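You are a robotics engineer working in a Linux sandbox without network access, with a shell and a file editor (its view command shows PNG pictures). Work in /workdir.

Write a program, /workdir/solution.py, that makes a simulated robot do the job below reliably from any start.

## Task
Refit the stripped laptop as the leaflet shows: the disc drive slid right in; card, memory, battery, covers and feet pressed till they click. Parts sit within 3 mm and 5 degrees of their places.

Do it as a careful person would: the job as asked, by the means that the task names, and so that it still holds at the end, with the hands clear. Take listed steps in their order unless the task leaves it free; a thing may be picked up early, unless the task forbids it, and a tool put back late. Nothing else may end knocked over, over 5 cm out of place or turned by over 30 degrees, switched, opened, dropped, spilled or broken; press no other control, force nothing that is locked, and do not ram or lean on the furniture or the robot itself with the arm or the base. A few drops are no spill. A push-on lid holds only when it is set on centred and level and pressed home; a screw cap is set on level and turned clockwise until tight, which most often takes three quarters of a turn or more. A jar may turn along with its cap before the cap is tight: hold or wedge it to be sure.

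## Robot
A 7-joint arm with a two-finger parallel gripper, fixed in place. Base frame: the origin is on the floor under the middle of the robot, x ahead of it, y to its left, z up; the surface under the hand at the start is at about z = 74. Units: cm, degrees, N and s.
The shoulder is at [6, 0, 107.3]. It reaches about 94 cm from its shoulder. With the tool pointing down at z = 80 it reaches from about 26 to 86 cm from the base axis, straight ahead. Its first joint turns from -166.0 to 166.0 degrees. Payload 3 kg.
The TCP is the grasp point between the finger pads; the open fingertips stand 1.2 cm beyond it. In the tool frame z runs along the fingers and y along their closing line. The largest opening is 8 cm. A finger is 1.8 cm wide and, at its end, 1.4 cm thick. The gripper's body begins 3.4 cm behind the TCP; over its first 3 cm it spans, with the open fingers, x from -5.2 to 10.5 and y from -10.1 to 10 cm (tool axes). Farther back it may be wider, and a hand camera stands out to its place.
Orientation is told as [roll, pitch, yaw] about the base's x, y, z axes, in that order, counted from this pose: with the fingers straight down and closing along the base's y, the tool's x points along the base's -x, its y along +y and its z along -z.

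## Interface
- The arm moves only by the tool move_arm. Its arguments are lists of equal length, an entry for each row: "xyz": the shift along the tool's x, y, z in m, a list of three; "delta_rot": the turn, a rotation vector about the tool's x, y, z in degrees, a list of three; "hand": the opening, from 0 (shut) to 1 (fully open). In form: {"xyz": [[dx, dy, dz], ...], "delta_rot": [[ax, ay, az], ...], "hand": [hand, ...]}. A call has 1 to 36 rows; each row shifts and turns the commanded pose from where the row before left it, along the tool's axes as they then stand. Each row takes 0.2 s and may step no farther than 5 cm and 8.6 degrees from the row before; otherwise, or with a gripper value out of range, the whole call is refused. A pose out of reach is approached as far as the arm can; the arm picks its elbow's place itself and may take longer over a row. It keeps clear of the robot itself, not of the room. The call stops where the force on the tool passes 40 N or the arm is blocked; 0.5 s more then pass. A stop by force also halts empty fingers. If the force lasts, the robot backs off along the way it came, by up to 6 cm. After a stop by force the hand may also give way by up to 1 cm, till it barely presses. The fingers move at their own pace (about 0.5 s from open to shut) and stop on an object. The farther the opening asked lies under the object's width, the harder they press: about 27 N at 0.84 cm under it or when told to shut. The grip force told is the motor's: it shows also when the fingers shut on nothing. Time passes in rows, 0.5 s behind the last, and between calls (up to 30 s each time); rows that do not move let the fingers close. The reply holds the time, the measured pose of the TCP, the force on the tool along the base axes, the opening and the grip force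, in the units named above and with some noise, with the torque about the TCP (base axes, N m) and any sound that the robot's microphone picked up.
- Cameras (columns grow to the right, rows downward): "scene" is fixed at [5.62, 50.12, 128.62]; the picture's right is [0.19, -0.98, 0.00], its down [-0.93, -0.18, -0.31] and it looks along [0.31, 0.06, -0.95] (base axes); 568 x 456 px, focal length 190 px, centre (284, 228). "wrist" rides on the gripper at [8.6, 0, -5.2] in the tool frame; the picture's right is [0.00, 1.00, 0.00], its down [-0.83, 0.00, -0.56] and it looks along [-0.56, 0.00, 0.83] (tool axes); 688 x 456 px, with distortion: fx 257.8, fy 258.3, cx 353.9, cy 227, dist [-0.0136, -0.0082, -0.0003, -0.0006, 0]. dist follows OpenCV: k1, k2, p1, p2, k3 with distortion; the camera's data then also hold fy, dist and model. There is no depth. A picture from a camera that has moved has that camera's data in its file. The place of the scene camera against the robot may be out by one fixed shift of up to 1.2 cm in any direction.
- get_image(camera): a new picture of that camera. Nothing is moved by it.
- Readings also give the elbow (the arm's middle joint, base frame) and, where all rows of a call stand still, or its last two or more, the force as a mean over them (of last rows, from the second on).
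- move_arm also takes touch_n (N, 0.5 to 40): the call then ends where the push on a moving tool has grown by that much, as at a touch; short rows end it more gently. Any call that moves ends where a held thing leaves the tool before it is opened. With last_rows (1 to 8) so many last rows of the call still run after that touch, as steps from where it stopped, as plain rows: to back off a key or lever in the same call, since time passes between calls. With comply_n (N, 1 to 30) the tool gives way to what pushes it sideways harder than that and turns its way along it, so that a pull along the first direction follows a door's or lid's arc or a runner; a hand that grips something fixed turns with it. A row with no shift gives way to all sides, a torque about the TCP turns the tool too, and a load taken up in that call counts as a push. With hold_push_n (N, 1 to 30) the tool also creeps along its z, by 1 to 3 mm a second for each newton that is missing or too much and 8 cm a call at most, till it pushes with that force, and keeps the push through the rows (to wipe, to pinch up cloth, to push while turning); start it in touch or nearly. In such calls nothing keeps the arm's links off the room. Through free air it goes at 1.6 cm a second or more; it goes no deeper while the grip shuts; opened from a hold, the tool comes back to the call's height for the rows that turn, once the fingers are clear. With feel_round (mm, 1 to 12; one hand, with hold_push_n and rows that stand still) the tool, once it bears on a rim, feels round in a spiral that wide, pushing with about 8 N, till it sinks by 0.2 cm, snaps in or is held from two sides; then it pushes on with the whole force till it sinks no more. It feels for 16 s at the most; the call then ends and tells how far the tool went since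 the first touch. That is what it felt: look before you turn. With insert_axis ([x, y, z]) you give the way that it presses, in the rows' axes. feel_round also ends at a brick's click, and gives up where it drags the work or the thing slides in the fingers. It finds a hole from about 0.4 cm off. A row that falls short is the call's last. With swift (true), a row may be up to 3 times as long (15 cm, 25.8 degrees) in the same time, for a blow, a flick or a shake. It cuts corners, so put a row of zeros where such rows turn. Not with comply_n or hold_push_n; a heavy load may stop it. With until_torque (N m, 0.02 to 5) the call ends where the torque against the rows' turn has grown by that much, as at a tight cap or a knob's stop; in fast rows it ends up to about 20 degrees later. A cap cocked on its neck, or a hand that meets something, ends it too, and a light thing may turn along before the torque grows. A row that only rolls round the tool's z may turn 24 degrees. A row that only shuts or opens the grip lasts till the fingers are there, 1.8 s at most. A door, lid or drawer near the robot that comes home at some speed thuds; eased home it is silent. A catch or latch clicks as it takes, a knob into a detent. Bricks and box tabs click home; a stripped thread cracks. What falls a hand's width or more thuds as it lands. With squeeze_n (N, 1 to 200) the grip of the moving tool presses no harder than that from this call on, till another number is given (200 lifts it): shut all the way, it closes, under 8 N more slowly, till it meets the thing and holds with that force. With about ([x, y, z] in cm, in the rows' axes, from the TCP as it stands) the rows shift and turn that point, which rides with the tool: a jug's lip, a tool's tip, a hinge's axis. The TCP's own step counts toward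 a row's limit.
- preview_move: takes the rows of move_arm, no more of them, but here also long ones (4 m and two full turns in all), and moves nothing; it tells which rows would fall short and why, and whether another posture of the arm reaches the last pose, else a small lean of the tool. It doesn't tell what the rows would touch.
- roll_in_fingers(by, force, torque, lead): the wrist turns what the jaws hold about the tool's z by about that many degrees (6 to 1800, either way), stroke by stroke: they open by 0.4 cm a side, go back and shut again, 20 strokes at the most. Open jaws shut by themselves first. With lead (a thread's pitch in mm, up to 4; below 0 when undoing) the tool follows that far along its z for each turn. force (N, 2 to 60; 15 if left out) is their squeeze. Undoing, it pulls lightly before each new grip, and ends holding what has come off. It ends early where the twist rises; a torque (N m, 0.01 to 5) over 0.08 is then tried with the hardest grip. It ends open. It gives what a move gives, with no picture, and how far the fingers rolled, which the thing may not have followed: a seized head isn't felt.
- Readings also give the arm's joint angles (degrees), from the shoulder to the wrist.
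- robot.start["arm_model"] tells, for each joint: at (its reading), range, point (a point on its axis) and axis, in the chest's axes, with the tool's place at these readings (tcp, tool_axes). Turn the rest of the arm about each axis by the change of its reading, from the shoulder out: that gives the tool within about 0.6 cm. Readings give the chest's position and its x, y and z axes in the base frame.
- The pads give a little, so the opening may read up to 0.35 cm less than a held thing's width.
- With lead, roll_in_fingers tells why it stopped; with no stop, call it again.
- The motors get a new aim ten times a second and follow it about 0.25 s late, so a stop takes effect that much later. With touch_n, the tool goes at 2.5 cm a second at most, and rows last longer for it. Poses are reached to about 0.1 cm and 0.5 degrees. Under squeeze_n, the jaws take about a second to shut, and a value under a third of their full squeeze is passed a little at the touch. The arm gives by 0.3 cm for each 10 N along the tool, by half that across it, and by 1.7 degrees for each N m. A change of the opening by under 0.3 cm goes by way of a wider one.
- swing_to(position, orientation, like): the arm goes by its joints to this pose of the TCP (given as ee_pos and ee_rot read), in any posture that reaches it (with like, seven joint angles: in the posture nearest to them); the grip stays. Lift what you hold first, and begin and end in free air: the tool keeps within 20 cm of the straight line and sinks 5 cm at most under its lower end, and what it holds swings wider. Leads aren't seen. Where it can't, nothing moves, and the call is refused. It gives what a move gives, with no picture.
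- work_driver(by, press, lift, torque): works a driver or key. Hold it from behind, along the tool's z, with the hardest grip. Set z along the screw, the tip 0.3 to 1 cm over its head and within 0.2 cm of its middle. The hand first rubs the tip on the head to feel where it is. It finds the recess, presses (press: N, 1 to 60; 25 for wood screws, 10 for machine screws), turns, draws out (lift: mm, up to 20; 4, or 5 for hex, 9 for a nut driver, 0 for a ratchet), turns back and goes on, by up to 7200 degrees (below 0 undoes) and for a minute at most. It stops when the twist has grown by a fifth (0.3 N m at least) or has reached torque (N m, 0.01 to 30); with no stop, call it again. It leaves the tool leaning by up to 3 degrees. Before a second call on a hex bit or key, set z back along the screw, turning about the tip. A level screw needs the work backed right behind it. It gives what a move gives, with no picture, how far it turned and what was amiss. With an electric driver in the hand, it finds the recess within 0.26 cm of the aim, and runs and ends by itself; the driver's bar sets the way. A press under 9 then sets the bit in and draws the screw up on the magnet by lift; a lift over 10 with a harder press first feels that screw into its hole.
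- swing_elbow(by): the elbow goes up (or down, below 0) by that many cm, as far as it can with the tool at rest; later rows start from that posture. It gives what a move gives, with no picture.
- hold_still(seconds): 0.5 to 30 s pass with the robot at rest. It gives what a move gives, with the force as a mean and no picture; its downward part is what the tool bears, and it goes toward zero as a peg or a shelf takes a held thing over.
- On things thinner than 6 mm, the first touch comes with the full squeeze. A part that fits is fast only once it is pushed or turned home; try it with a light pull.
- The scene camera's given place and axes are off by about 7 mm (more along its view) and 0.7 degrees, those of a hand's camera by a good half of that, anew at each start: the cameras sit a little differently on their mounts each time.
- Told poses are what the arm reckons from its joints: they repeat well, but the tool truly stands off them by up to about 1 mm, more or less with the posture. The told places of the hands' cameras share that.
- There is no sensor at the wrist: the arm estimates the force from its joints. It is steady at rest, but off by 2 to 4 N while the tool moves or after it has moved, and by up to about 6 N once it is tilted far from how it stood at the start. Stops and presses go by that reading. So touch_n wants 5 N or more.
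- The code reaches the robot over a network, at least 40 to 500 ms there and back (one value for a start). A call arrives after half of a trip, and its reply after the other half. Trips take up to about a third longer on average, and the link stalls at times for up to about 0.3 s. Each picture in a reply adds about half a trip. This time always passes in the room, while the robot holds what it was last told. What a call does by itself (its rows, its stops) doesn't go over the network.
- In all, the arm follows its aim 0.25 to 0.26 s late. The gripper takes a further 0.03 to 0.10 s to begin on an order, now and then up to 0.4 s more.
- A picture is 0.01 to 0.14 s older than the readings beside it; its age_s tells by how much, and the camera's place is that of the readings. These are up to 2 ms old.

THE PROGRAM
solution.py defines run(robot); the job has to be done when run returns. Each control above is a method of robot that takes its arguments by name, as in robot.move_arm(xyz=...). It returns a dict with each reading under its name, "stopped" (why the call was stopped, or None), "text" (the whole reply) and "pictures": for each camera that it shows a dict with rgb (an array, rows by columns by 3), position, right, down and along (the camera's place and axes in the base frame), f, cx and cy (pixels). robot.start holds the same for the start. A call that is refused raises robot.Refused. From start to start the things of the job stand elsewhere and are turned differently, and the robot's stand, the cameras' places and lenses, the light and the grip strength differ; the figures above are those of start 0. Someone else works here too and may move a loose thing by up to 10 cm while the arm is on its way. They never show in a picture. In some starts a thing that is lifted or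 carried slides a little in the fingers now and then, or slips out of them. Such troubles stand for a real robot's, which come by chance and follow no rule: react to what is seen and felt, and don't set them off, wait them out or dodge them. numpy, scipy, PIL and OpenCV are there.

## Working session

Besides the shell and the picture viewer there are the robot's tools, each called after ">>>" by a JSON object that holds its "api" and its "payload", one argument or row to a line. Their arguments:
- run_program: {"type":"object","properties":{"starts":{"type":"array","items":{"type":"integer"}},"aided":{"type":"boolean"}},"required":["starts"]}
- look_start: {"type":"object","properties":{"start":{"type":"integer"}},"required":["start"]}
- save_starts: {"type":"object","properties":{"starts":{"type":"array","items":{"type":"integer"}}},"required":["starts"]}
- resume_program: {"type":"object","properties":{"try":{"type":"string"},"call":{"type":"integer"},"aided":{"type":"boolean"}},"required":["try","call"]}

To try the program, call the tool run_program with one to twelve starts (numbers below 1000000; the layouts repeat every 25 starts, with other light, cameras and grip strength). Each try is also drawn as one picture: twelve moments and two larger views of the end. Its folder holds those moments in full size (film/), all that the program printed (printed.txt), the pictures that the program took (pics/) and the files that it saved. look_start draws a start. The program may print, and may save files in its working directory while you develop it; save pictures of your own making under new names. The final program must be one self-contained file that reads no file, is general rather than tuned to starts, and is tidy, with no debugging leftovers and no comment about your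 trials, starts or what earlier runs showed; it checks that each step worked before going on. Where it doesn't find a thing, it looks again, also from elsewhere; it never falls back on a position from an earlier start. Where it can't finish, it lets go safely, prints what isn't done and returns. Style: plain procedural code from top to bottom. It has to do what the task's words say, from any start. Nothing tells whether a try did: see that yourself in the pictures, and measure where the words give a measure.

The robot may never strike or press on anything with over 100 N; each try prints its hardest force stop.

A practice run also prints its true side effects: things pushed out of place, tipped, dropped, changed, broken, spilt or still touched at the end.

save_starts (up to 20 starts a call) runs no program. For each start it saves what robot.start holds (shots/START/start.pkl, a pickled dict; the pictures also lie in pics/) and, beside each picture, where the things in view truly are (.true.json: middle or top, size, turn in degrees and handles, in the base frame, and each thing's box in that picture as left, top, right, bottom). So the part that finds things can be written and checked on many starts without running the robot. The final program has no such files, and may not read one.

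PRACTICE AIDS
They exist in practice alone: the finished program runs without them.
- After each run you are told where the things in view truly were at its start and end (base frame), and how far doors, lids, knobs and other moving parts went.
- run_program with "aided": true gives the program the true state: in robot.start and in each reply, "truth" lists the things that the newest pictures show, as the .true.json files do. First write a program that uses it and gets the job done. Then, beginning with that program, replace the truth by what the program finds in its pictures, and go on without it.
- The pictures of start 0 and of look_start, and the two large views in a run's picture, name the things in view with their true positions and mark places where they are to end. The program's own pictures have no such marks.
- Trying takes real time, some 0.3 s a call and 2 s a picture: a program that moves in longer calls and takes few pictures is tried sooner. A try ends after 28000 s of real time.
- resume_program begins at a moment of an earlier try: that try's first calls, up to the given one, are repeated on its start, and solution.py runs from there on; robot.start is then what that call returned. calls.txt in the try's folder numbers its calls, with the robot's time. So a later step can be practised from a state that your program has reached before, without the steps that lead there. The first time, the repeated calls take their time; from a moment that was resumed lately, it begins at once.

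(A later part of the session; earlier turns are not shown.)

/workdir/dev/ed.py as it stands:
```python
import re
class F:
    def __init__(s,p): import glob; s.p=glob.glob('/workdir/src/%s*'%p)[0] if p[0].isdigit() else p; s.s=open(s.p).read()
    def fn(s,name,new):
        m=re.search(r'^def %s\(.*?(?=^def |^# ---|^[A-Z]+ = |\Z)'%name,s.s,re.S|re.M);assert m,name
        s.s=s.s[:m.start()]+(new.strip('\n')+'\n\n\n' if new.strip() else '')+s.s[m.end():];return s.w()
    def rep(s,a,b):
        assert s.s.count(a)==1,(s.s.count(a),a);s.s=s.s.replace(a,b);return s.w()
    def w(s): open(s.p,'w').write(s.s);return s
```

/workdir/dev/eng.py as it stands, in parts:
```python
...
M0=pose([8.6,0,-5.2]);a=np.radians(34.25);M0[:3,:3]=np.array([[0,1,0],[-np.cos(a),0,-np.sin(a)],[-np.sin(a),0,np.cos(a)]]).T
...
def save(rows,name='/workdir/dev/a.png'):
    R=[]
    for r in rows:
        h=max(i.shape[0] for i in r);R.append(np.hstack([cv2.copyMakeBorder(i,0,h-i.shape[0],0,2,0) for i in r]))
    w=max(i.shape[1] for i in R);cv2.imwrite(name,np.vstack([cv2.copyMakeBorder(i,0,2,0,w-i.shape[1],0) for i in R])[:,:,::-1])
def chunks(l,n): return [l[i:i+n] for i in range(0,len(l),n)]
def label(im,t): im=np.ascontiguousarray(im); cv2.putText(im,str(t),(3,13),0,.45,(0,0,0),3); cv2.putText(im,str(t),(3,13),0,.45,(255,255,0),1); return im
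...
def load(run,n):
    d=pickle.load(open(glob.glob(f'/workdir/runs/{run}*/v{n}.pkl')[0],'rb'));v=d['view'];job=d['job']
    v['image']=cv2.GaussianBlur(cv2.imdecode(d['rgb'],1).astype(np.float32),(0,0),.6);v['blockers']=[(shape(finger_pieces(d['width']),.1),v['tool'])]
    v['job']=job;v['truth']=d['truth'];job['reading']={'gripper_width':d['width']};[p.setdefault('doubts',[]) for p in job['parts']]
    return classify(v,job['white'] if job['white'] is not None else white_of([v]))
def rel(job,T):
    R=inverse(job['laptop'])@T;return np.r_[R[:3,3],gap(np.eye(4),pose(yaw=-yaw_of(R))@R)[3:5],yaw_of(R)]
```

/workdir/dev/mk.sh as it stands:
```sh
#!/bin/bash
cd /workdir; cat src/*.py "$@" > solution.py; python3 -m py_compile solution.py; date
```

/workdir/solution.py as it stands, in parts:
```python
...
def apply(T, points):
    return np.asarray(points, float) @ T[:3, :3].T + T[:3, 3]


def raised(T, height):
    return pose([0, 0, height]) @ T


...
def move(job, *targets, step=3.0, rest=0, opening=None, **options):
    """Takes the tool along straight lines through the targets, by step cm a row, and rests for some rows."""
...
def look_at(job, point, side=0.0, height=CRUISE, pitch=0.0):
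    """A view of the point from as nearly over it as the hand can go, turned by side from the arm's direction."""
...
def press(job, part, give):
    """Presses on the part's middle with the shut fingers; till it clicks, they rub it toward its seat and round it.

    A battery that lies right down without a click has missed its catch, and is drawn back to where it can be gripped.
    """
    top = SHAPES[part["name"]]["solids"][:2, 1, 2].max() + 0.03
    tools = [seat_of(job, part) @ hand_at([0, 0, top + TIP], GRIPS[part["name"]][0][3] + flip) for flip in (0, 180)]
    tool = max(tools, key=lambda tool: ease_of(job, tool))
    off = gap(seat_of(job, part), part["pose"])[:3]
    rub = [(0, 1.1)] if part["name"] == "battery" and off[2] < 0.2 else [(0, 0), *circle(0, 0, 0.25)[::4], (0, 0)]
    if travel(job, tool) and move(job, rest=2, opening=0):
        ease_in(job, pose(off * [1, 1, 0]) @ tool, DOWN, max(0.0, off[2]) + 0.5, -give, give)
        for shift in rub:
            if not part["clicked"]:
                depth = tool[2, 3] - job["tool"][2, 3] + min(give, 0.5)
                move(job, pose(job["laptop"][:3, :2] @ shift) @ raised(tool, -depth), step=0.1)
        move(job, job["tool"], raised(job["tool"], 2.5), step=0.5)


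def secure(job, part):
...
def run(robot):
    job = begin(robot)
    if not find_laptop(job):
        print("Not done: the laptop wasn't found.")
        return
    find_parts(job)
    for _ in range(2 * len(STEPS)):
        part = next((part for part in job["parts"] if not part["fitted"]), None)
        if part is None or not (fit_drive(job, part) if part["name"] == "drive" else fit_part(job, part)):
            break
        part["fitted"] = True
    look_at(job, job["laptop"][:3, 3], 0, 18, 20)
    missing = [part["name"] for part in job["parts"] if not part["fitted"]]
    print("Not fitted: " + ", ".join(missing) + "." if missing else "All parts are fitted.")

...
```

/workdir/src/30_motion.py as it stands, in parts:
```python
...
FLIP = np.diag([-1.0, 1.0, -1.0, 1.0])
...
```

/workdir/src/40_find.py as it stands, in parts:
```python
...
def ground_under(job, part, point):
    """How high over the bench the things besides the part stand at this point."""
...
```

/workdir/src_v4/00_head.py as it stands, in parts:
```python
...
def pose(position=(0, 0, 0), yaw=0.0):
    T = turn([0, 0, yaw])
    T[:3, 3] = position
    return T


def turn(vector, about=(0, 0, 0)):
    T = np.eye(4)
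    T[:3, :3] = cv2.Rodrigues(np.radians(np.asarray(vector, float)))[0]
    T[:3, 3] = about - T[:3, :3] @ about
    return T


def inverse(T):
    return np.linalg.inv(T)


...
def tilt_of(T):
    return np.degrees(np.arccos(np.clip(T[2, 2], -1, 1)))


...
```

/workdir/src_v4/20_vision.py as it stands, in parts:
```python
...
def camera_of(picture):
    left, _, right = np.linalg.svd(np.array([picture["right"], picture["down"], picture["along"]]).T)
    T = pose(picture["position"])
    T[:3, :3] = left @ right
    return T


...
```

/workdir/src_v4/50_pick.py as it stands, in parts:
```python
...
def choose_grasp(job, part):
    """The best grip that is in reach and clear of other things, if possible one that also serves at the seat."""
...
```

```bash
cd /workdir && cat > /tmp/e.py <<'E'
exec(open('dev/ed.py').read())
F('60').rep('''raised(tool, -depth), step=0.1)
''','''raised(tool, -depth), step=0.1)
        if part["clicked"] and job["tool"][2, 3] > tool[2, 3] + 0.03:
            move(job, raised(job["aim"], tool[2, 3] - job["aim"][2, 3] - 0.45), step=0.15, rest=2)
''')
F('60').rep('''    A battery that lies right down without a click has missed its catch, and is drawn back to where it can be gripped.
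''','''    A part that clicks before it is right down is pressed on. A battery that lies right down without a click has missed
    its catch, and is drawn back to where it can be gripped.
''')
F('90').rep('''look_at(job, job["laptop"][:3, 3], 0, 18, 20)''','''look_at(job, apply(job["laptop"], [0, 5, 0]), 0, 18, 10)''')
E
python3 /tmp/e.py; dev/mk.sh; diff solution.py solution_v4.py
```

```text
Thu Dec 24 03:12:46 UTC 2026
1485,1486c1485
<     A part that clicks before it is right down is pressed on. A battery that lies right down without a click has missed
<     its catch, and is drawn back to where it can be gripped.
---
>     A battery that lies right down without a click has missed its catch, and is drawn back to where it can be gripped.
1499,1500d1497
<         if part["clicked"] and job["tool"][2, 3] > tool[2, 3] + 0.03:
<             move(job, raised(job["aim"], tool[2, 3] - job["aim"][2, 3] - 0.45), step=0.15, rest=2)
1655c1652
<     look_at(job, apply(job["laptop"], [0, 5, 0]), 0, 18, 10)
---
>     look_at(job, job["laptop"][:3, 3], 0, 18, 20)
```

>>> {"api": "run_program", "payload": {
  "starts": [400,403,404,405,406,407,408,409,410,411,412,414]
}}

```text
start 400: the program ran to its end; ended at 1975 s after 1158 calls; force stops 0; side effects: none; picture: runs/045_start400/film.png
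truly, at the start (base frame, cm): laptop processor middle [29.7, 22.6, 75.5], turned -56.0 degrees; heat pipe middle [9.5, 80.6, 75.9], turned -45.0 degrees; laptop fan middle [34.5, 16.8, 75.8], turned -45.0 degrees; small solid-state disk middle [45.9, 18.7, 75.7], turned 45.0 degrees; slim disc drive middle [-4.0, 62.6, 76.2], turned -45.0 degrees; wireless card middle [40.7, 12.2, 75.3], turned -48.0 degrees; laptop memory stick middle [36.0, 29.2, 75.4], turned -57.0 degrees; laptop memory stick middle [40.8, 25.2, 75.4], turned -33.0 degrees; long battery pack middle [-15.9, 78.2, 75.2], turned 130.0 degrees; vented bay cover middle [5.2, 72.0, 75.8], turned -49.0 degrees; plain bay cover middle [51.4, 35.6, 75.8], turned -45.0 degrees; push-in foot middle [59.0, 57.1, 74.8], turned 179.0 degrees; push-in foot middle [37.5, 5.7, 74.7], turned -64.0 degrees; stripped laptop middle [20.9, 47.7, 75.6], turned -45.0 degrees; leaflet middle [42.2, 77.5, 87.3], turned -45.0 degrees
truly, at the end (base frame, cm): slim disc drive middle [10.8, 52.6, 76.1], turned -45.0 degrees; long battery pack middle [27.2, 54.1, 76.3], turned -45.0 degrees; vented bay cover middle [26.3, 43.9, 77.5], turned -45.0 degrees; plain bay cover middle [20.4, 38.1, 77.5], turned -45.0 degrees; push-in foot middle [36.5, 44.3, 77.5], turned 135.0 degrees; push-in foot middle [17.5, 63.5, 77.5], turned -45.0 degrees; stripped laptop middle [20.8, 47.7, 75.6], turned -45.0 degrees; leaflet middle [42.2, 77.5, 87.3], turned -45.0 degrees
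All parts are fitted.

start 403: the program ran to its end; ended at 994 s after 718 calls; force stops 0; side effects: none; picture: runs/045_start403/film.png
truly, at the start (base frame, cm): laptop processor middle [46.8, 25.2, 74.5], turned -43.0 degrees; heat pipe middle [23.7, 80.6, 75.9], turned -45.0 degrees; laptop fan middle [48.6, 16.8, 75.8], turned -45.0 degrees; small solid-state disk middle [60.2, 18.8, 75.7], turned 44.0 degrees; slim disc drive middle [10.2, 62.6, 76.2], turned -45.0 degrees; wireless card middle [53.0, 12.3, 75.2], turned -45.0 degrees; laptop memory stick middle [51.5, 31.0, 75.4], turned -40.0 degrees; laptop memory stick middle [56.8, 27.2, 75.2], turned -40.0 degrees; long battery pack middle [5.5, 78.0, 75.2], turned 51.0 degrees; vented bay cover middle [18.9, 71.3, 75.8], turned -44.0 degrees; plain bay cover middle [65.5, 35.6, 75.8], turned -45.0 degrees; push-in foot middle [72.1, 46.0, 74.8], turned 136.0 degrees; push-in foot middle [36.9, 25.4, 74.8], turned 56.0 degrees; stripped laptop middle [35.0, 47.7, 75.6], turned -45.0 degrees
truly, at the end (base frame, cm): slim disc drive middle [24.9, 52.8, 76.1], turned -45.0 degrees; long battery pack middle [41.3, 54.3, 76.3], turned -45.0 degrees; vented bay cover middle [40.4, 44.0, 77.5], turned -45.0 degrees; plain bay cover middle [34.6, 38.3, 77.5], turned -45.0 degrees; push-in foot middle [50.6, 44.5, 77.5], turned 135.0 degrees; push-in foot middle [31.6, 63.6, 77.5], turned 135.0 degrees; stripped laptop middle [34.9, 47.9, 75.6], turned -45.0 degrees; leaflet middle [59.4, 74.7, 87.3], turned -50.0 degrees
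All parts are fitted.

start 404: the program ran to its end; ended at 835 s after 637 calls; force stops 0; side effects: none; picture: runs/045_start404/film.png
truly, at the start (base frame, cm): laptop processor middle [43.6, 15.8, 75.5], turned -50.0 degrees; heat pipe middle [23.7, 73.6, 75.9], turned -45.0 degrees; laptop fan middle [49.4, 9.9, 75.8], turned -41.0 degrees; small solid-state disk middle [60.0, 11.7, 75.7], turned 45.0 degrees; slim disc drive middle [10.2, 55.6, 76.2], turned -45.0 degrees; wireless card middle [54.0, 4.5, 75.5], turned -45.0 degrees; laptop memory stick middle [49.8, 20.9, 75.4], turned -30.0 degrees; laptop memory stick middle [55.6, 18.1, 75.4], turned -47.0 degrees; long battery pack middle [-2.6, 69.1, 75.2], turned -150.0 degrees; vented bay cover middle [19.4, 65.0, 75.8], turned -45.0 degrees; plain bay cover middle [65.5, 28.5, 75.8], turned -45.0 degrees; push-in foot middle [55.7, 27.4, 75.1], turned -50.0 degrees; push-in foot middle [57.3, 41.5, 74.8], turned 179.0 degrees
truly, at the end (base frame, cm): slim disc drive middle [24.9, 45.7, 76.1], turned -45.0 degrees; long battery pack middle [41.3, 47.2, 76.3], turned -45.0 degrees; vented bay cover middle [40.3, 36.9, 77.5], turned -45.0 degrees; plain bay cover middle [34.5, 31.2, 77.5], turned -45.0 degrees; push-in foot middle [31.6, 56.5, 77.5], turned 135.0 degrees; push-in foot middle [50.6, 37.4, 77.5], turned 135.0 degrees; stripped laptop middle [34.8, 40.8, 75.6], turned -45.0 degrees; leaflet middle [58.3, 67.4, 87.3], turned -51.0 degrees
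All parts are fitted.

start 405: the program ran to its end; ended at 1202 s after 869 calls; force stops 0; side effects: none; picture: runs/045_start405/film.png
truly, at the start (base frame, cm): laptop processor middle [43.8, 7.5, 75.5], turned -48.0 degrees; heat pipe middle [23.7, 66.5, 75.9], turned -45.0 degrees; laptop fan middle [48.6, 2.7, 75.8], turned -45.0 degrees; small solid-state disk middle [59.3, 4.4, 75.7], turned 41.0 degrees; slim disc drive middle [10.2, 48.5, 76.2], turned -45.0 degrees; wireless card middle [53.8, -2.3, 75.5], turned -46.0 degrees; laptop memory stick middle [48.6, 13.1, 75.4], turned -41.0 degrees; laptop memory stick middle [55.6, 10.7, 75.4], turned -45.0 degrees; long battery pack middle [-3.7, 65.1, 75.1], turned -101.0 degrees; vented bay cover middle [19.3, 58.2, 75.8], turned -44.0 degrees; plain bay cover middle [65.7, 21.5, 75.8], turned -48.0 degrees; push-in foot middle [52.5, 46.1, 74.8], turned -103.0 degrees; push-in foot middle [71.2, 36.5, 74.8], turned 122.0 degrees; stripped laptop middle [35.0, 33.6, 75.6], turned -45.0 degrees; leaflet middle [59.9, 61.5, 87.3], turned -42.0 degrees
truly, at the end (base frame, cm): slim disc drive middle [24.9, 38.6, 76.1], turned -45.0 degrees; long battery pack middle [41.3, 40.1, 76.4], turned -45.0 degrees; vented bay cover middle [40.3, 29.8, 77.5], turned -45.0 degrees; plain bay cover middle [34.5, 24.0, 77.5], turned -45.0 degrees; push-in foot middle [49.8, 39.8, 75.2], turned -111.0 degrees; push-in foot middle [50.6, 30.2, 77.5], turned -45.0 degrees; stripped laptop middle [34.8, 33.7, 75.6], turned -45.0 degrees; leaflet middle [59.9, 61.5, 87.3], turned -42.0 degrees
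Not fitted: foot.

start 406: the program ran to its end; ended at 942 s after 688 calls; force stops 0; side effects: none; picture: runs/045_start406/film.png
truly, at the start (base frame, cm): laptop processor middle [43.6, 14.9, 75.5], turned -52.0 degrees; heat pipe middle [23.7, 73.6, 75.9], turned -45.0 degrees; laptop fan middle [48.6, 9.8, 75.8], turned -45.0 degrees; small solid-state disk middle [60.0, 11.7, 75.7], turned 45.0 degrees; slim disc drive middle [9.3, 51.9, 76.2], turned 144.0 degrees; wireless card middle [54.4, 5.0, 75.5], turned -52.0 degrees; laptop memory stick middle [49.9, 21.5, 75.4], turned -50.0 degrees; laptop memory stick middle [56.2, 19.9, 75.3], turned -32.0 degrees; long battery pack middle [-6.6, 72.2, 74.9], turned 54.0 degrees; vented bay cover middle [19.4, 65.0, 75.8], turned -45.0 degrees; plain bay cover middle [65.5, 28.5, 75.8], turned -45.0 degrees; push-in foot middle [67.9, 15.0, 75.1], turned 106.0 degrees; push-in foot middle [66.3, 6.8, 74.8], turned -67.0 degrees; stripped laptop middle [35.0, 40.7, 75.6], turned -45.0 degrees
truly, at the end (base frame, cm): slim disc drive middle [24.9, 45.7, 76.1], turned -45.0 degrees; long battery pack middle [41.3, 47.1, 76.3], turned -45.0 degrees; vented bay cover middle [40.3, 36.9, 77.5], turned -45.0 degrees; plain bay cover middle [34.5, 31.1, 77.5], turned -45.0 degrees; push-in foot middle [31.6, 56.5, 77.5], turned -45.0 degrees; push-in foot middle [50.6, 37.3, 77.5], turned -45.0 degrees; stripped laptop middle [34.8, 40.7, 75.6], turned -45.0 degrees; leaflet middle [54.0, 69.4, 87.3], turned -37.0 degrees
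All parts are fitted.

start 407: the program ran to its end; ended at 1063 s after 664 calls; force stops 0; side effects: none; picture: runs/045_start407/film.png
truly, at the start (base frame, cm): laptop processor middle [44.3, 21.1, 75.3], turned -47.0 degrees; heat pipe middle [23.7, 80.6, 75.9], turned -45.0 degrees; laptop fan middle [48.6, 16.8, 75.8], turned -45.0 degrees; small solid-state disk middle [60.0, 18.7, 75.7], turned 45.0 degrees; slim disc drive middle [7.0, 62.3, 76.2], turned 116.0 degrees; wireless card middle [54.4, 11.1, 75.5], turned -46.0 degrees; laptop memory stick middle [50.3, 28.8, 75.4], turned -54.0 degrees; laptop memory stick middle [54.6, 24.2, 75.4], turned -45.0 degrees; long battery pack middle [-3.0, 77.4, 75.2], turned -164.0 degrees; vented bay cover middle [20.1, 73.0, 75.8], turned -46.0 degrees; plain bay cover middle [64.9, 35.1, 75.8], turned -42.0 degrees; push-in foot middle [56.2, 32.8, 75.1], turned -46.0 degrees; push-in foot middle [30.8, 28.6, 74.8], turned -161.0 degrees; stripped laptop middle [35.0, 47.7, 75.6], turned -45.0 degrees; leaflet middle [59.5, 68.7, 87.3], turned -42.0 degrees
truly, at the end (base frame, cm): slim disc drive middle [24.8, 52.8, 76.1], turned -45.0 degrees; long battery pack middle [41.3, 54.3, 76.3], turned -45.0 degrees; vented bay cover middle [40.2, 44.0, 77.5], turned -46.0 degrees; plain bay cover middle [34.4, 38.2, 77.5], turned -46.0 degrees; push-in foot middle [31.6, 63.6, 77.5], turned 135.0 degrees; push-in foot middle [50.5, 44.4, 77.5], turned -46.0 degrees; stripped laptop middle [34.7, 47.8, 75.6], turned -45.0 degrees; leaflet middle [59.5, 68.7, 87.3], turned -42.0 degrees
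All parts are fitted.

start 408: the program ran to its end; ended at 1016 s after 679 calls; force stops 0; side effects: none; picture: runs/045_start408/film.png
truly, at the start (base frame, cm): laptop processor middle [44.4, 15.5, 75.5], turned -52.0 degrees; heat pipe middle [23.7, 73.6, 75.9], turned -45.0 degrees; laptop fan middle [48.6, 9.8, 75.8], turned -45.0 degrees; small solid-state disk middle [60.0, 11.7, 75.7], turned 45.0 degrees; slim disc drive middle [6.8, 54.3, 76.2], turned 144.0 degrees; wireless card middle [54.0, 4.4, 75.5], turned -55.0 degrees; laptop memory stick middle [54.7, 24.9, 75.0], turned -61.0 degrees; laptop memory stick middle [57.4, 19.6, 75.2], turned -47.0 degrees; long battery pack middle [2.9, 72.3, 75.2], turned 39.0 degrees; vented bay cover middle [19.4, 65.0, 75.8], turned -45.0 degrees; plain bay cover middle [65.9, 28.3, 75.8], turned -48.0 degrees; push-in foot middle [36.2, 17.4, 74.8], turned -94.0 degrees; push-in foot middle [58.7, 1.7, 74.8], turned -40.0 degrees; stripped laptop middle [35.0, 40.7, 75.6], turned -45.0 degrees
truly, at the end (base frame, cm): slim disc drive middle [24.8, 45.7, 76.1], turned -45.0 degrees; long battery pack middle [41.2, 47.2, 76.3], turned -45.0 degrees; vented bay cover middle [40.3, 37.0, 77.5], turned -45.0 degrees; plain bay cover middle [34.4, 31.2, 77.5], turned -45.0 degrees; push-in foot middle [50.5, 37.4, 77.5], turned 135.0 degrees; push-in foot middle [31.5, 56.6, 77.5], turned 135.0 degrees; stripped laptop middle [34.8, 40.8, 75.6], turned -45.0 degrees; leaflet middle [58.5, 66.8, 87.3], turned -50.0 degrees
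All parts are fitted.

start 409: the program ran to its end; ended at 1169 s after 818 calls; force stops 2, the hardest at 40 N; side effects: none; picture: runs/045_start409/film.png
truly, at the start (base frame, cm): laptop processor middle [33.2, 18.3, 75.5], turned -47.0 degrees; heat pipe middle [13.0, 77.1, 75.9], turned -45.0 degrees; laptop fan middle [38.1, 13.8, 75.8], turned -40.0 degrees; small solid-state disk middle [49.4, 15.2, 75.7], turned 45.0 degrees; slim disc drive middle [1.4, 56.9, 76.2], turned -137.0 degrees; wireless card middle [43.3, 8.0, 75.5], turned -45.0 degrees; laptop memory stick middle [42.1, 26.6, 75.4], turned -55.0 degrees; laptop memory stick middle [46.2, 23.3, 75.2], turned -44.0 degrees; long battery pack middle [-15.4, 73.6, 75.3], turned -48.0 degrees; vented bay cover middle [8.8, 68.5, 75.8], turned -45.0 degrees; plain bay cover middle [54.9, 32.0, 75.8], turned -45.0 degrees; push-in foot middle [44.1, 44.5, 74.8], turned -74.0 degrees; push-in foot middle [66.4, 42.6, 74.8], turned 6.0 degrees
truly, at the end (base frame, cm): slim disc drive middle [14.3, 49.2, 76.1], turned -45.0 degrees; long battery pack middle [30.7, 50.7, 76.3], turned -45.0 degrees; vented bay cover middle [29.7, 40.5, 77.5], turned -45.0 degrees; plain bay cover middle [23.9, 34.7, 77.5], turned -45.0 degrees; push-in foot middle [20.9, 60.1, 77.5], turned -45.0 degrees; push-in foot middle [40.0, 40.9, 77.5], turned -46.0 degrees; stripped laptop middle [24.2, 44.3, 75.6], turned -45.0 degrees; leaflet middle [50.2, 67.0, 87.3], turned -42.0 degrees
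All parts are fitted.

start 410: the program ran to its end; ended at 926 s after 667 calls; force stops 0; side effects: none; picture: runs/045_start410/film.png
truly, at the start (base frame, cm): laptop processor middle [40.4, 18.5, 75.5], turned -53.0 degrees; heat pipe middle [20.1, 77.1, 75.9], turned -45.0 degrees; laptop fan middle [45.1, 13.3, 75.8], turned -45.0 degrees; small solid-state disk middle [56.5, 15.2, 75.7], turned 45.0 degrees; slim disc drive middle [3.0, 57.9, 76.2], turned -137.0 degrees; wireless card middle [51.9, 10.2, 74.5], turned -30.0 degrees; laptop memory stick middle [47.4, 26.8, 75.4], turned -46.0 degrees; laptop memory stick middle [51.1, 20.6, 75.4], turned -45.0 degrees; long battery pack middle [-7.3, 74.8, 75.1], turned -160.0 degrees; vented bay cover middle [15.8, 68.9, 75.8], turned -48.0 degrees; plain bay cover middle [62.0, 32.0, 75.8], turned -45.0 degrees; push-in foot middle [50.0, 52.7, 74.8], turned -64.0 degrees; push-in foot middle [55.6, 46.4, 74.8], turned -53.0 degrees; stripped laptop middle [31.5, 44.2, 75.6], turned -45.0 degrees
truly, at the end (base frame, cm): slim disc drive middle [21.3, 49.1, 76.1], turned -45.0 degrees; long battery pack middle [37.8, 50.6, 76.3], turned -45.0 degrees; vented bay cover middle [36.8, 40.3, 77.5], turned -45.0 degrees; plain bay cover middle [31.0, 34.5, 77.5], turned -45.0 degrees; push-in foot middle [47.0, 40.8, 77.5], turned -45.0 degrees; push-in foot middle [28.0, 59.9, 77.5], turned -45.0 degrees; stripped laptop middle [31.3, 44.1, 75.6], turned -45.0 degrees; leaflet middle [62.3, 62.6, 87.3], turned -35.0 degrees
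All parts are fitted.

start 411: the program ran to its end; ended at 934 s after 699 calls; force stops 1, the hardest at 40 N; side effects: none; picture: runs/045_start411/film.png
truly, at the start (base frame, cm): laptop processor middle [33.6, -19.8, 75.1], turned -86.0 degrees; heat pipe middle [58.8, 35.3, 75.9], turned -90.0 degrees; laptop fan middle [31.3, -27.5, 75.8], turned -90.0 degrees; small solid-state disk middle [40.7, -34.2, 75.7], turned 0.0 degrees; slim disc drive middle [33.8, 33.5, 76.2], turned -95.0 degrees; wireless card middle [31.5, -33.6, 75.1], turned -91.0 degrees; laptop memory stick middle [41.9, -19.9, 75.4], turned -87.0 degrees; laptop memory stick middle [39.4, -26.6, 75.4], turned -88.0 degrees; long battery pack middle [38.2, 49.6, 75.2], turned 153.0 degrees; vented bay cover middle [49.7, 32.2, 75.8], turned -90.0 degrees; plain bay cover middle [56.5, -26.2, 75.8], turned -90.0 degrees; push-in foot middle [47.9, -27.7, 75.1], turned -163.0 degrees; push-in foot middle [67.0, -19.2, 74.8], turned -141.0 degrees; stripped laptop middle [43.5, 4.0, 75.6], turned -90.0 degrees
truly, at the end (base frame, cm): slim disc drive middle [39.9, 14.6, 76.1], turned -90.0 degrees; long battery pack middle [52.5, 4.1, 76.3], turned -90.0 degrees; vented bay cover middle [44.6, -2.5, 77.5], turned -90.0 degrees; plain bay cover middle [36.4, -2.5, 77.5], turned -90.0 degrees; push-in foot middle [52.2, 17.6, 77.5], turned -90.0 degrees; push-in foot middle [52.2, -9.4, 77.5], turned 91.0 degrees; stripped laptop middle [43.4, 4.1, 75.6], turned -90.0 degrees; leaflet middle [80.7, -4.1, 87.3], turned -93.0 degrees
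All parts are fitted.

start 412: the program ran to its end; ended at 912 s after 639 calls; force stops 1, the hardest at 40 N; side effects: none; picture: runs/045_start412/film.png
truly, at the start (base frame, cm): laptop processor middle [46.9, 18.6, 75.5], turned -45.0 degrees; heat pipe middle [27.2, 77.1, 75.9], turned -45.0 degrees; laptop fan middle [52.2, 13.3, 75.8], turned -45.0 degrees; small solid-state disk middle [63.6, 15.2, 75.7], turned 45.0 degrees; slim disc drive middle [13.7, 59.1, 76.2], turned -45.0 degrees; wireless card middle [58.8, 9.1, 75.1], turned -43.0 degrees; laptop memory stick middle [52.5, 23.8, 75.4], turned -33.0 degrees; laptop memory stick middle [60.7, 22.4, 75.3], turned -53.0 degrees; long battery pack middle [2.7, 81.5, 74.9], turned 37.0 degrees; vented bay cover middle [23.7, 68.8, 75.8], turned -47.0 degrees; plain bay cover middle [69.1, 32.0, 75.8], turned -45.0 degrees; push-in foot middle [50.0, 54.7, 74.8], turned 10.0 degrees; push-in foot middle [52.0, 5.5, 74.8], turned 86.0 degrees; stripped laptop middle [38.5, 44.2, 75.6], turned -45.0 degrees
truly, at the end (base frame, cm): slim disc drive middle [28.3, 49.2, 76.1], turned -45.0 degrees; long battery pack middle [44.8, 50.7, 76.3], turned -45.0 degrees; vented bay cover middle [43.8, 40.4, 77.5], turned -45.0 degrees; plain bay cover middle [38.0, 34.6, 77.5], turned -45.0 degrees; push-in foot middle [54.0, 40.8, 77.5], turned -45.0 degrees; push-in foot middle [35.1, 60.0, 77.5], turned 135.0 degrees; stripped laptop middle [38.3, 44.3, 75.6], turned -45.0 degrees; leaflet middle [66.8, 62.5, 87.3], turned -54.0 degrees
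All parts are fitted.

start 414: the program ran to its end; ended at 1007 s after 705 calls; force stops 5, the hardest at 40 N; side effects: none; picture: runs/045_start414/film.png
truly, at the start (base frame, cm): laptop processor middle [13.6, -30.2, 75.2], turned -142.0 degrees; heat pipe middle [73.6, -9.5, 75.9], turned -135.0 degrees; laptop fan middle [9.8, -34.5, 75.8], turned -135.0 degrees; small solid-state disk middle [11.7, -45.9, 75.7], turned -45.0 degrees; slim disc drive middle [52.2, 6.6, 76.2], turned 117.0 degrees; wireless card middle [4.6, -39.1, 75.5], turned -136.0 degrees; laptop memory stick middle [21.3, -34.7, 75.4], turned -141.0 degrees; laptop memory stick middle [16.2, -40.0, 75.4], turned -123.0 degrees; long battery pack middle [71.1, 20.8, 74.9], turned -29.0 degrees; vented bay cover middle [65.0, -5.3, 75.8], turned -135.0 degrees; plain bay cover middle [28.5, -51.4, 75.8], turned -135.0 degrees; push-in foot middle [47.8, -36.5, 74.8], turned -96.0 degrees; push-in foot middle [0.0, -42.1, 74.8], turned 147.0 degrees
truly, at the end (base frame, cm): slim disc drive middle [45.6, -10.7, 76.1], turned -135.0 degrees; long battery pack middle [47.1, -27.1, 76.3], turned -135.0 degrees; vented bay cover middle [36.9, -26.2, 77.5], turned -135.0 degrees; plain bay cover middle [31.1, -20.4, 77.5], turned -135.0 degrees; push-in foot middle [37.3, -36.4, 77.5], turned -136.0 degrees; push-in foot middle [56.5, -17.4, 77.5], turned -135.0 degrees; stripped laptop middle [40.7, -20.7, 75.6], turned -135.0 degrees; leaflet middle [66.8, -42.3, 87.3], turned -130.0 degrees
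All parts are fitted.
```

```bash
cd /workdir && cat > dev/mont.py <<'E'
exec(open('/workdir/dev/eng.py').read())
import json
def mont(run,a,b,L,yaw,n=6,s=.4,skip=1):
    T=pose([*L,74],yaw);t=[]
    fs=sorted(glob.glob(f'/workdir/runs/{run}/pics/*_wrist.json'),key=lambda f:int(os.path.basename(f).split('_')[0]))
    for f in fs:
        k=int(os.path.basename(f).split('_')[0])
        if a<=k<=b:
            c=json.load(open(f));tool=camera_of(c)@inverse(M0);p=apply(inverse(T),tool[:3,3])
            t.append(label(cv2.resize(cv2.imread(f[:-4]+'png')[...,::-1],None,fx=s,fy=s,interpolation=cv2.INTER_AREA),'%d %s'%(k,p.round(1))))
    print(len(t));save(chunks(t[::skip][:42],n))
E
python3 -c "
exec(open('dev/mont.py').read());mont('045_start405',600,870,(34.8,33.7),-45)"
```

```text
53
```

View /workdir/dev/a.png

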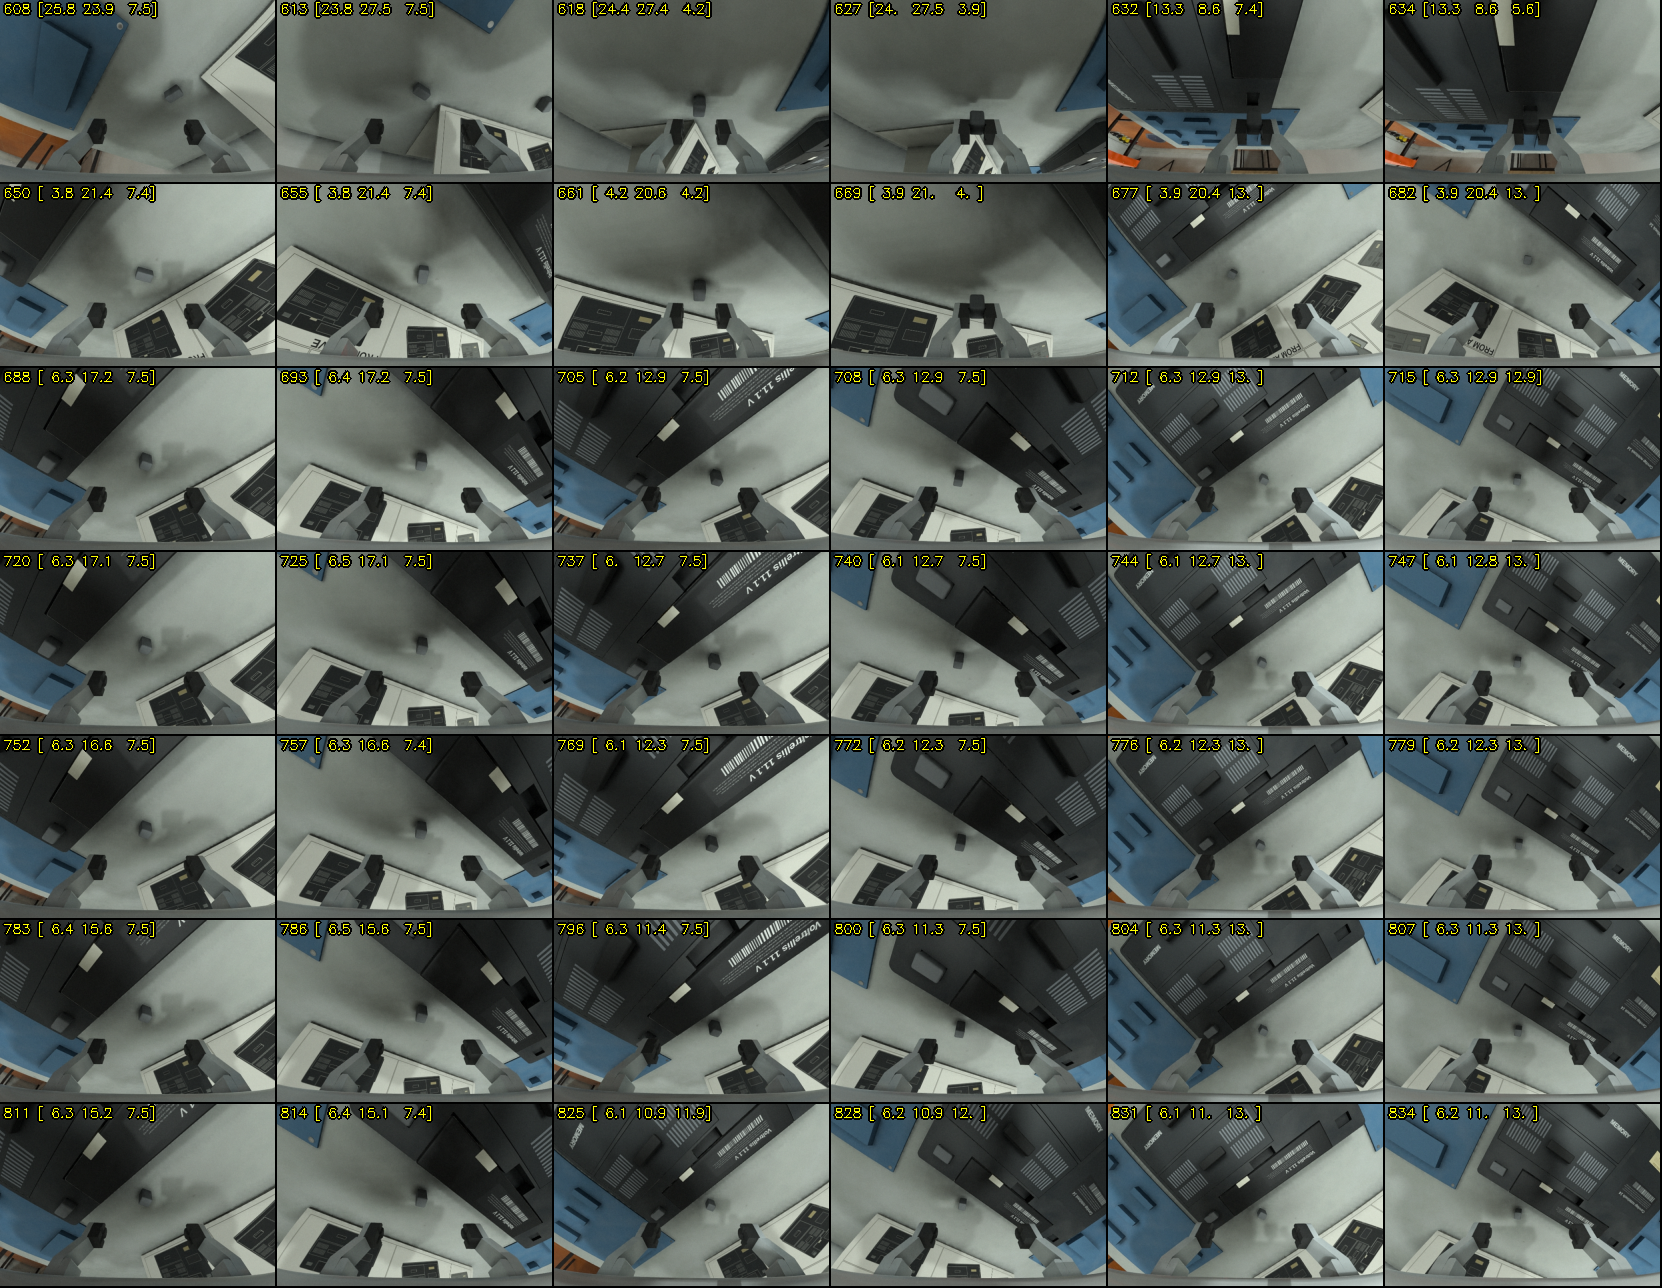

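```bash
cd /workdir && tail -38 runs/045_start405/calls.txt | awk '{printf "%s %s %s | ",$1,$2,substr($4,1,5)}'; echo; sed -n 668,674p runs/045_start405/calls.txt; grep -n "TRIES" solution.py; python3 -c "
exec(open('dev/mont.py').read());mont('045_start405',830,870,(34.8,33.7),-45,5,.45)"
```

```text
832 1148.5 move_ | 833 1148.6 get_i | 834 1151.4 swing | 835 1152.2 move_ | 836 1152.3 get_i | 837 1156.8 swing | 838 1157.6 move_ | 839 1157.7 get_i | 840 1160.4 swing | 841 1161.2 move_ | 842 1161.3 get_i | 843 1166.1 swing | 844 1166.9 move_ | 845 1167.0 get_i | 846 1169.8 swing | 847 1170.5 move_ | 848 1170.6 get_i | 849 1174.8 swing | 850 1175.6 move_ | 851 1175.7 get_i | 852 1178.5 swing | 853 1179.3 move_ | 854 1179.4 get_i | 855 1183.9 swing | 856 1184.7 move_ | 857 1184.8 get_i | 858 1187.5 swing | 859 1188.3 move_ | 860 1188.4 get_i | 861 1192.8 swing | 862 1193.6 move_ | 863 1193.7 get_i | 864 1196.5 swing | 865 1197.2 move_ | 866 1197.3 get_i | 867 1200.8 swing | 868 1201.6 move_ | 869 1201.7 get_i | 
668 906.2 s swing_to
669 907.0 s move_arm
670 907.0 s get_image
671 908.1 s swing_to
672 910.7 s swing_to
673 911.7 s swing_to
674 912.4 s move_arm
12:TRIES = 20  # for each part
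1526:    for _ in range(TRIES):
1540:    for _ in range(TRIES):
1625:    for _ in range(TRIES):
13
```

View /workdir/dev/a.png

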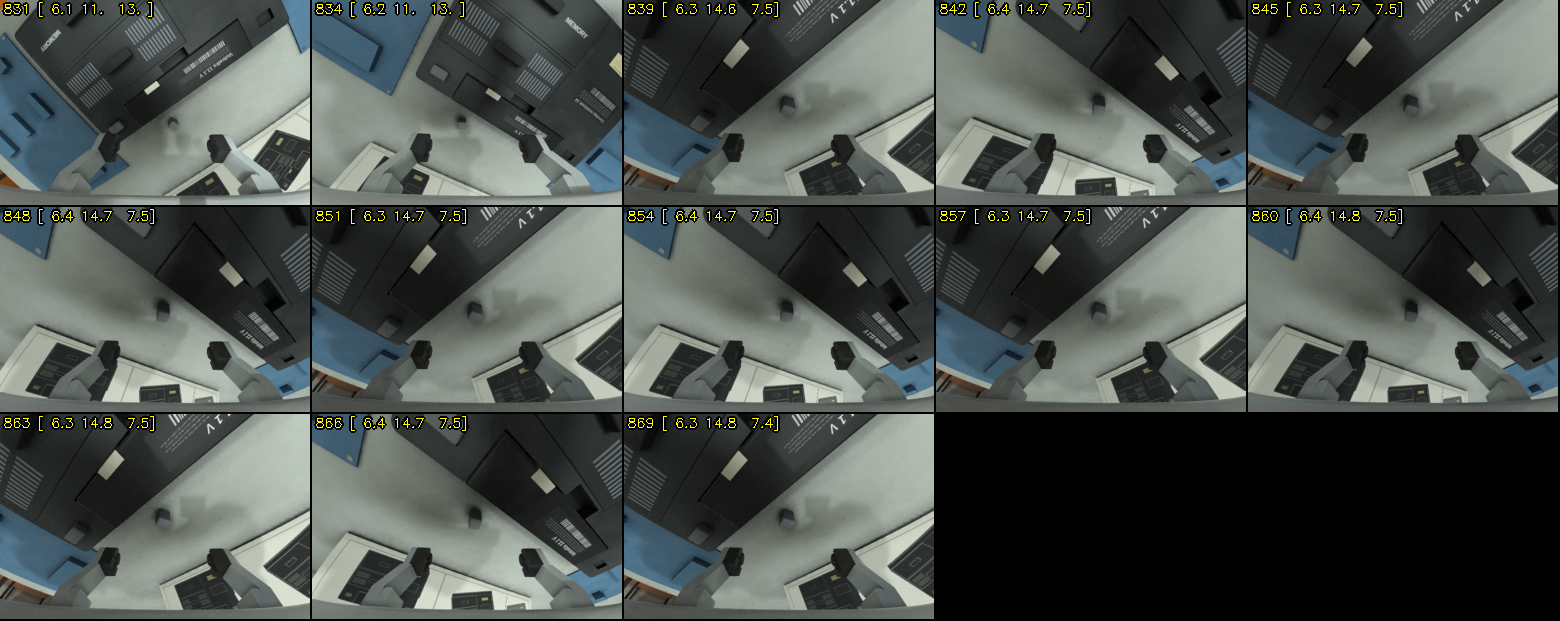

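```bash
cd /workdir && ls runs/045_start405/pics | grep png | sort -n | tail -50 | tr '\n' ' '; echo; grep get_im runs/045_start405/calls.txt | tail -50 | awk '{printf "%s ",$1}'; echo; wc -l runs/045_start405/calls.txt; cat runs/045_start405/printed.txt; diff runs/045_start405/solution.py solution.py && echo same; sed -n '/^def fit_part/,/^# ---/p' solution.py
```

```text
740_wrist.png 744_wrist.png 747_wrist.png 752_wrist.png 757_wrist.png 769_wrist.png 772_wrist.png 776_wrist.png 779_wrist.png 783_wrist.png 786_wrist.png 796_wrist.png 800_wrist.png 804_wrist.png 807_wrist.png 811_wrist.png 814_wrist.png 825_wrist.png 828_wrist.png 831_wrist.png 834_wrist.png 839_wrist.png 842_wrist.png 845_wrist.png 848_wrist.png 851_wrist.png 854_wrist.png 857_wrist.png 860_wrist.png 863_wrist.png 866_wrist.png 869_wrist.png 872_wrist.png 875_wrist.png 879_wrist.png 882_wrist.png 885_wrist.png 888_wrist.png 891_wrist.png 894_wrist.png 897_wrist.png 900_wrist.png 903_wrist.png 906_wrist.png 909_wrist.png 912_wrist.png 915_wrist.png 919_wrist.png 922_wrist.png 925_wrist.png 
689 693 696 701 706 717 720 724 727 731 734 744 747 751 754 758 761 772 775 778 781 785 788 791 794 797 800 803 806 809 812 815 818 821 824 827 830 833 836 839 842 845 848 851 854 857 860 863 866 869 
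869 runs/045_start405/calls.txt
Not fitted: foot.
same
def fit_part(job, part):
    """Fetches the part, sets it into its seat and secures it; starts afresh from wherever it lies if that fails."""
    if part["name"] == "battery" and not part["placed"]:
        park_battery(job, part)
    if part["placed"] and secure(job, part):
        return True
    for _ in range(TRIES):
        if pick_up(job, part):
            put_in(job, part)
        if holding(job):
            set_aside(job, part)
        elif at_seat(job, part, 0.45):
            part["placed"] = True
            if secure(job, part):
                return True
    return False


# ---------------------------------------------------------------- the disc drive
```

View /workdir/runs/045_start405/film.png

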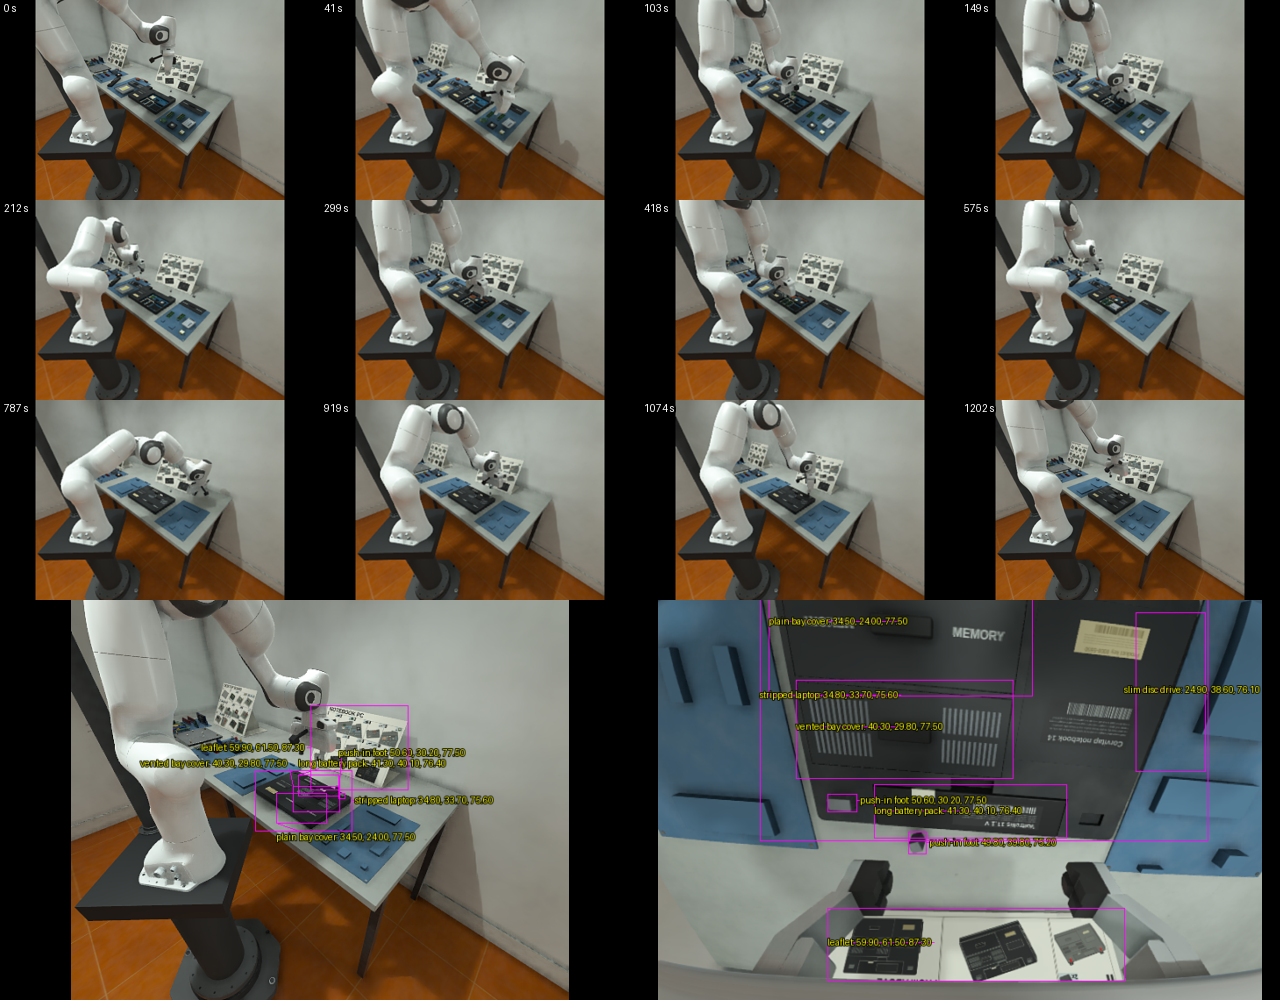

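```bash
cd /workdir && cat > dev/fcov.py <<'E'
exec(open('/workdir/dev/eng.py').read())
for run in sys.argv[1:]:
    job=pickle.load(open(glob.glob(f'/workdir/runs/{run}/job12_*.pkl')[0],'rb'));part=job['parts'][12];job['stands']=np.zeros((0,3))
    rng=np.random.default_rng(0);print(run,'leaflet',rel(job,job['leaflet']))
    lies=(np.eye(4),pose([0,0.8,0.7])@turn([90,0,0]),pose([-0.8,0,1.2])@turn([0,90,0]))
    for x,y in [(6.3,17.2),(6.3,14.8),(0,13),(-14,13.2),(18.5,4),(-18.3,8),(0,25),(30,25),(0,-13),(40,-17),(6.6,3.5),(-9,0),(10.5,8.8),(3,-3)]:
        out=[];t0=time.time()
        for lie in lies:
          s=''
          for yaw in (0,45,90,200,290):
            g=ground_under(job,part,apply(job['laptop'],[x,y,0]));part['pose']=job['laptop']@pose([x,y,g if g>.5 else 0],yaw)@lie;part['tried']=[]
            c=choose_grasp(job,part);s+=' --' if c is None else '%3.0f'%tilt_of(c[1]@FLIP)
          out.append(s)
        print('%5.1f %5.1f'%(x,y),' |'.join(out),'%.1fs'%((time.time()-t0)/15),flush=True)
E
python3 dev/fcov.py 040_start230
```

```text
040_start230 leaflet [-1.28 29.91  0.01 63.03 -0.01 -6.33]
  6.3  17.2   0  0  0  0  0 | -- -- -- -- -- | -- -- -- -- -- 0.3s
  6.3  14.8   0  0  0  0  0 | -- -- -- -- -- | -- -- -- -- -- 0.3s
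  0.0  13.0   0  0  0 38 30 | -- -- -- -- -- | -- -- -- -- -- 0.6s
-14.0  13.2   0  0  0 30  0 | -- 47 -- 47 -- | -- -- -- -- 47 0.5s
 18.5   4.0   0  0  0  0 20 | -- -- 47 -- 47 | 47 47 -- 47 -- 0.5s
-18.3   8.0   0  0  0 10 47 | -- -- 47 -- 47 | 47 -- -- 47 -- 0.8s
  0.0  25.0   0  0  0 10 20 | 47 47 -- 47 -- | -- 47 47 -- 47 0.5s
 30.0  25.0   0  0  0  0  0 | 47 47 -- 47 -- | -- -- 47 -- 47 0.7s
  0.0 -13.0   0  0  0 -- 20 | -- -- -- -- -- | -- -- -- -- -- 0.9s
 40.0 -17.0   0  0  0  0  0 | 47 47 47 47 47 | 47 47 47 47 47 0.8s
  6.6   3.5   0  0  0 10 10 | 47 47 -- 47 -- | -- 47 47 -- 47 0.9s
 -9.0   0.0   0  0  0  0  0 | 47 47 47 47 47 | 47 47 47 47 47 0.9s
 10.5   8.8   0  0  0  0  0 | 47 47 47 47 47 | 47 47 47 47 47 0.6s
  3.0  -3.0   0  0  0  0  0 | 47 47 47 47 47 | 47 47 47 47 47 0.9s
```

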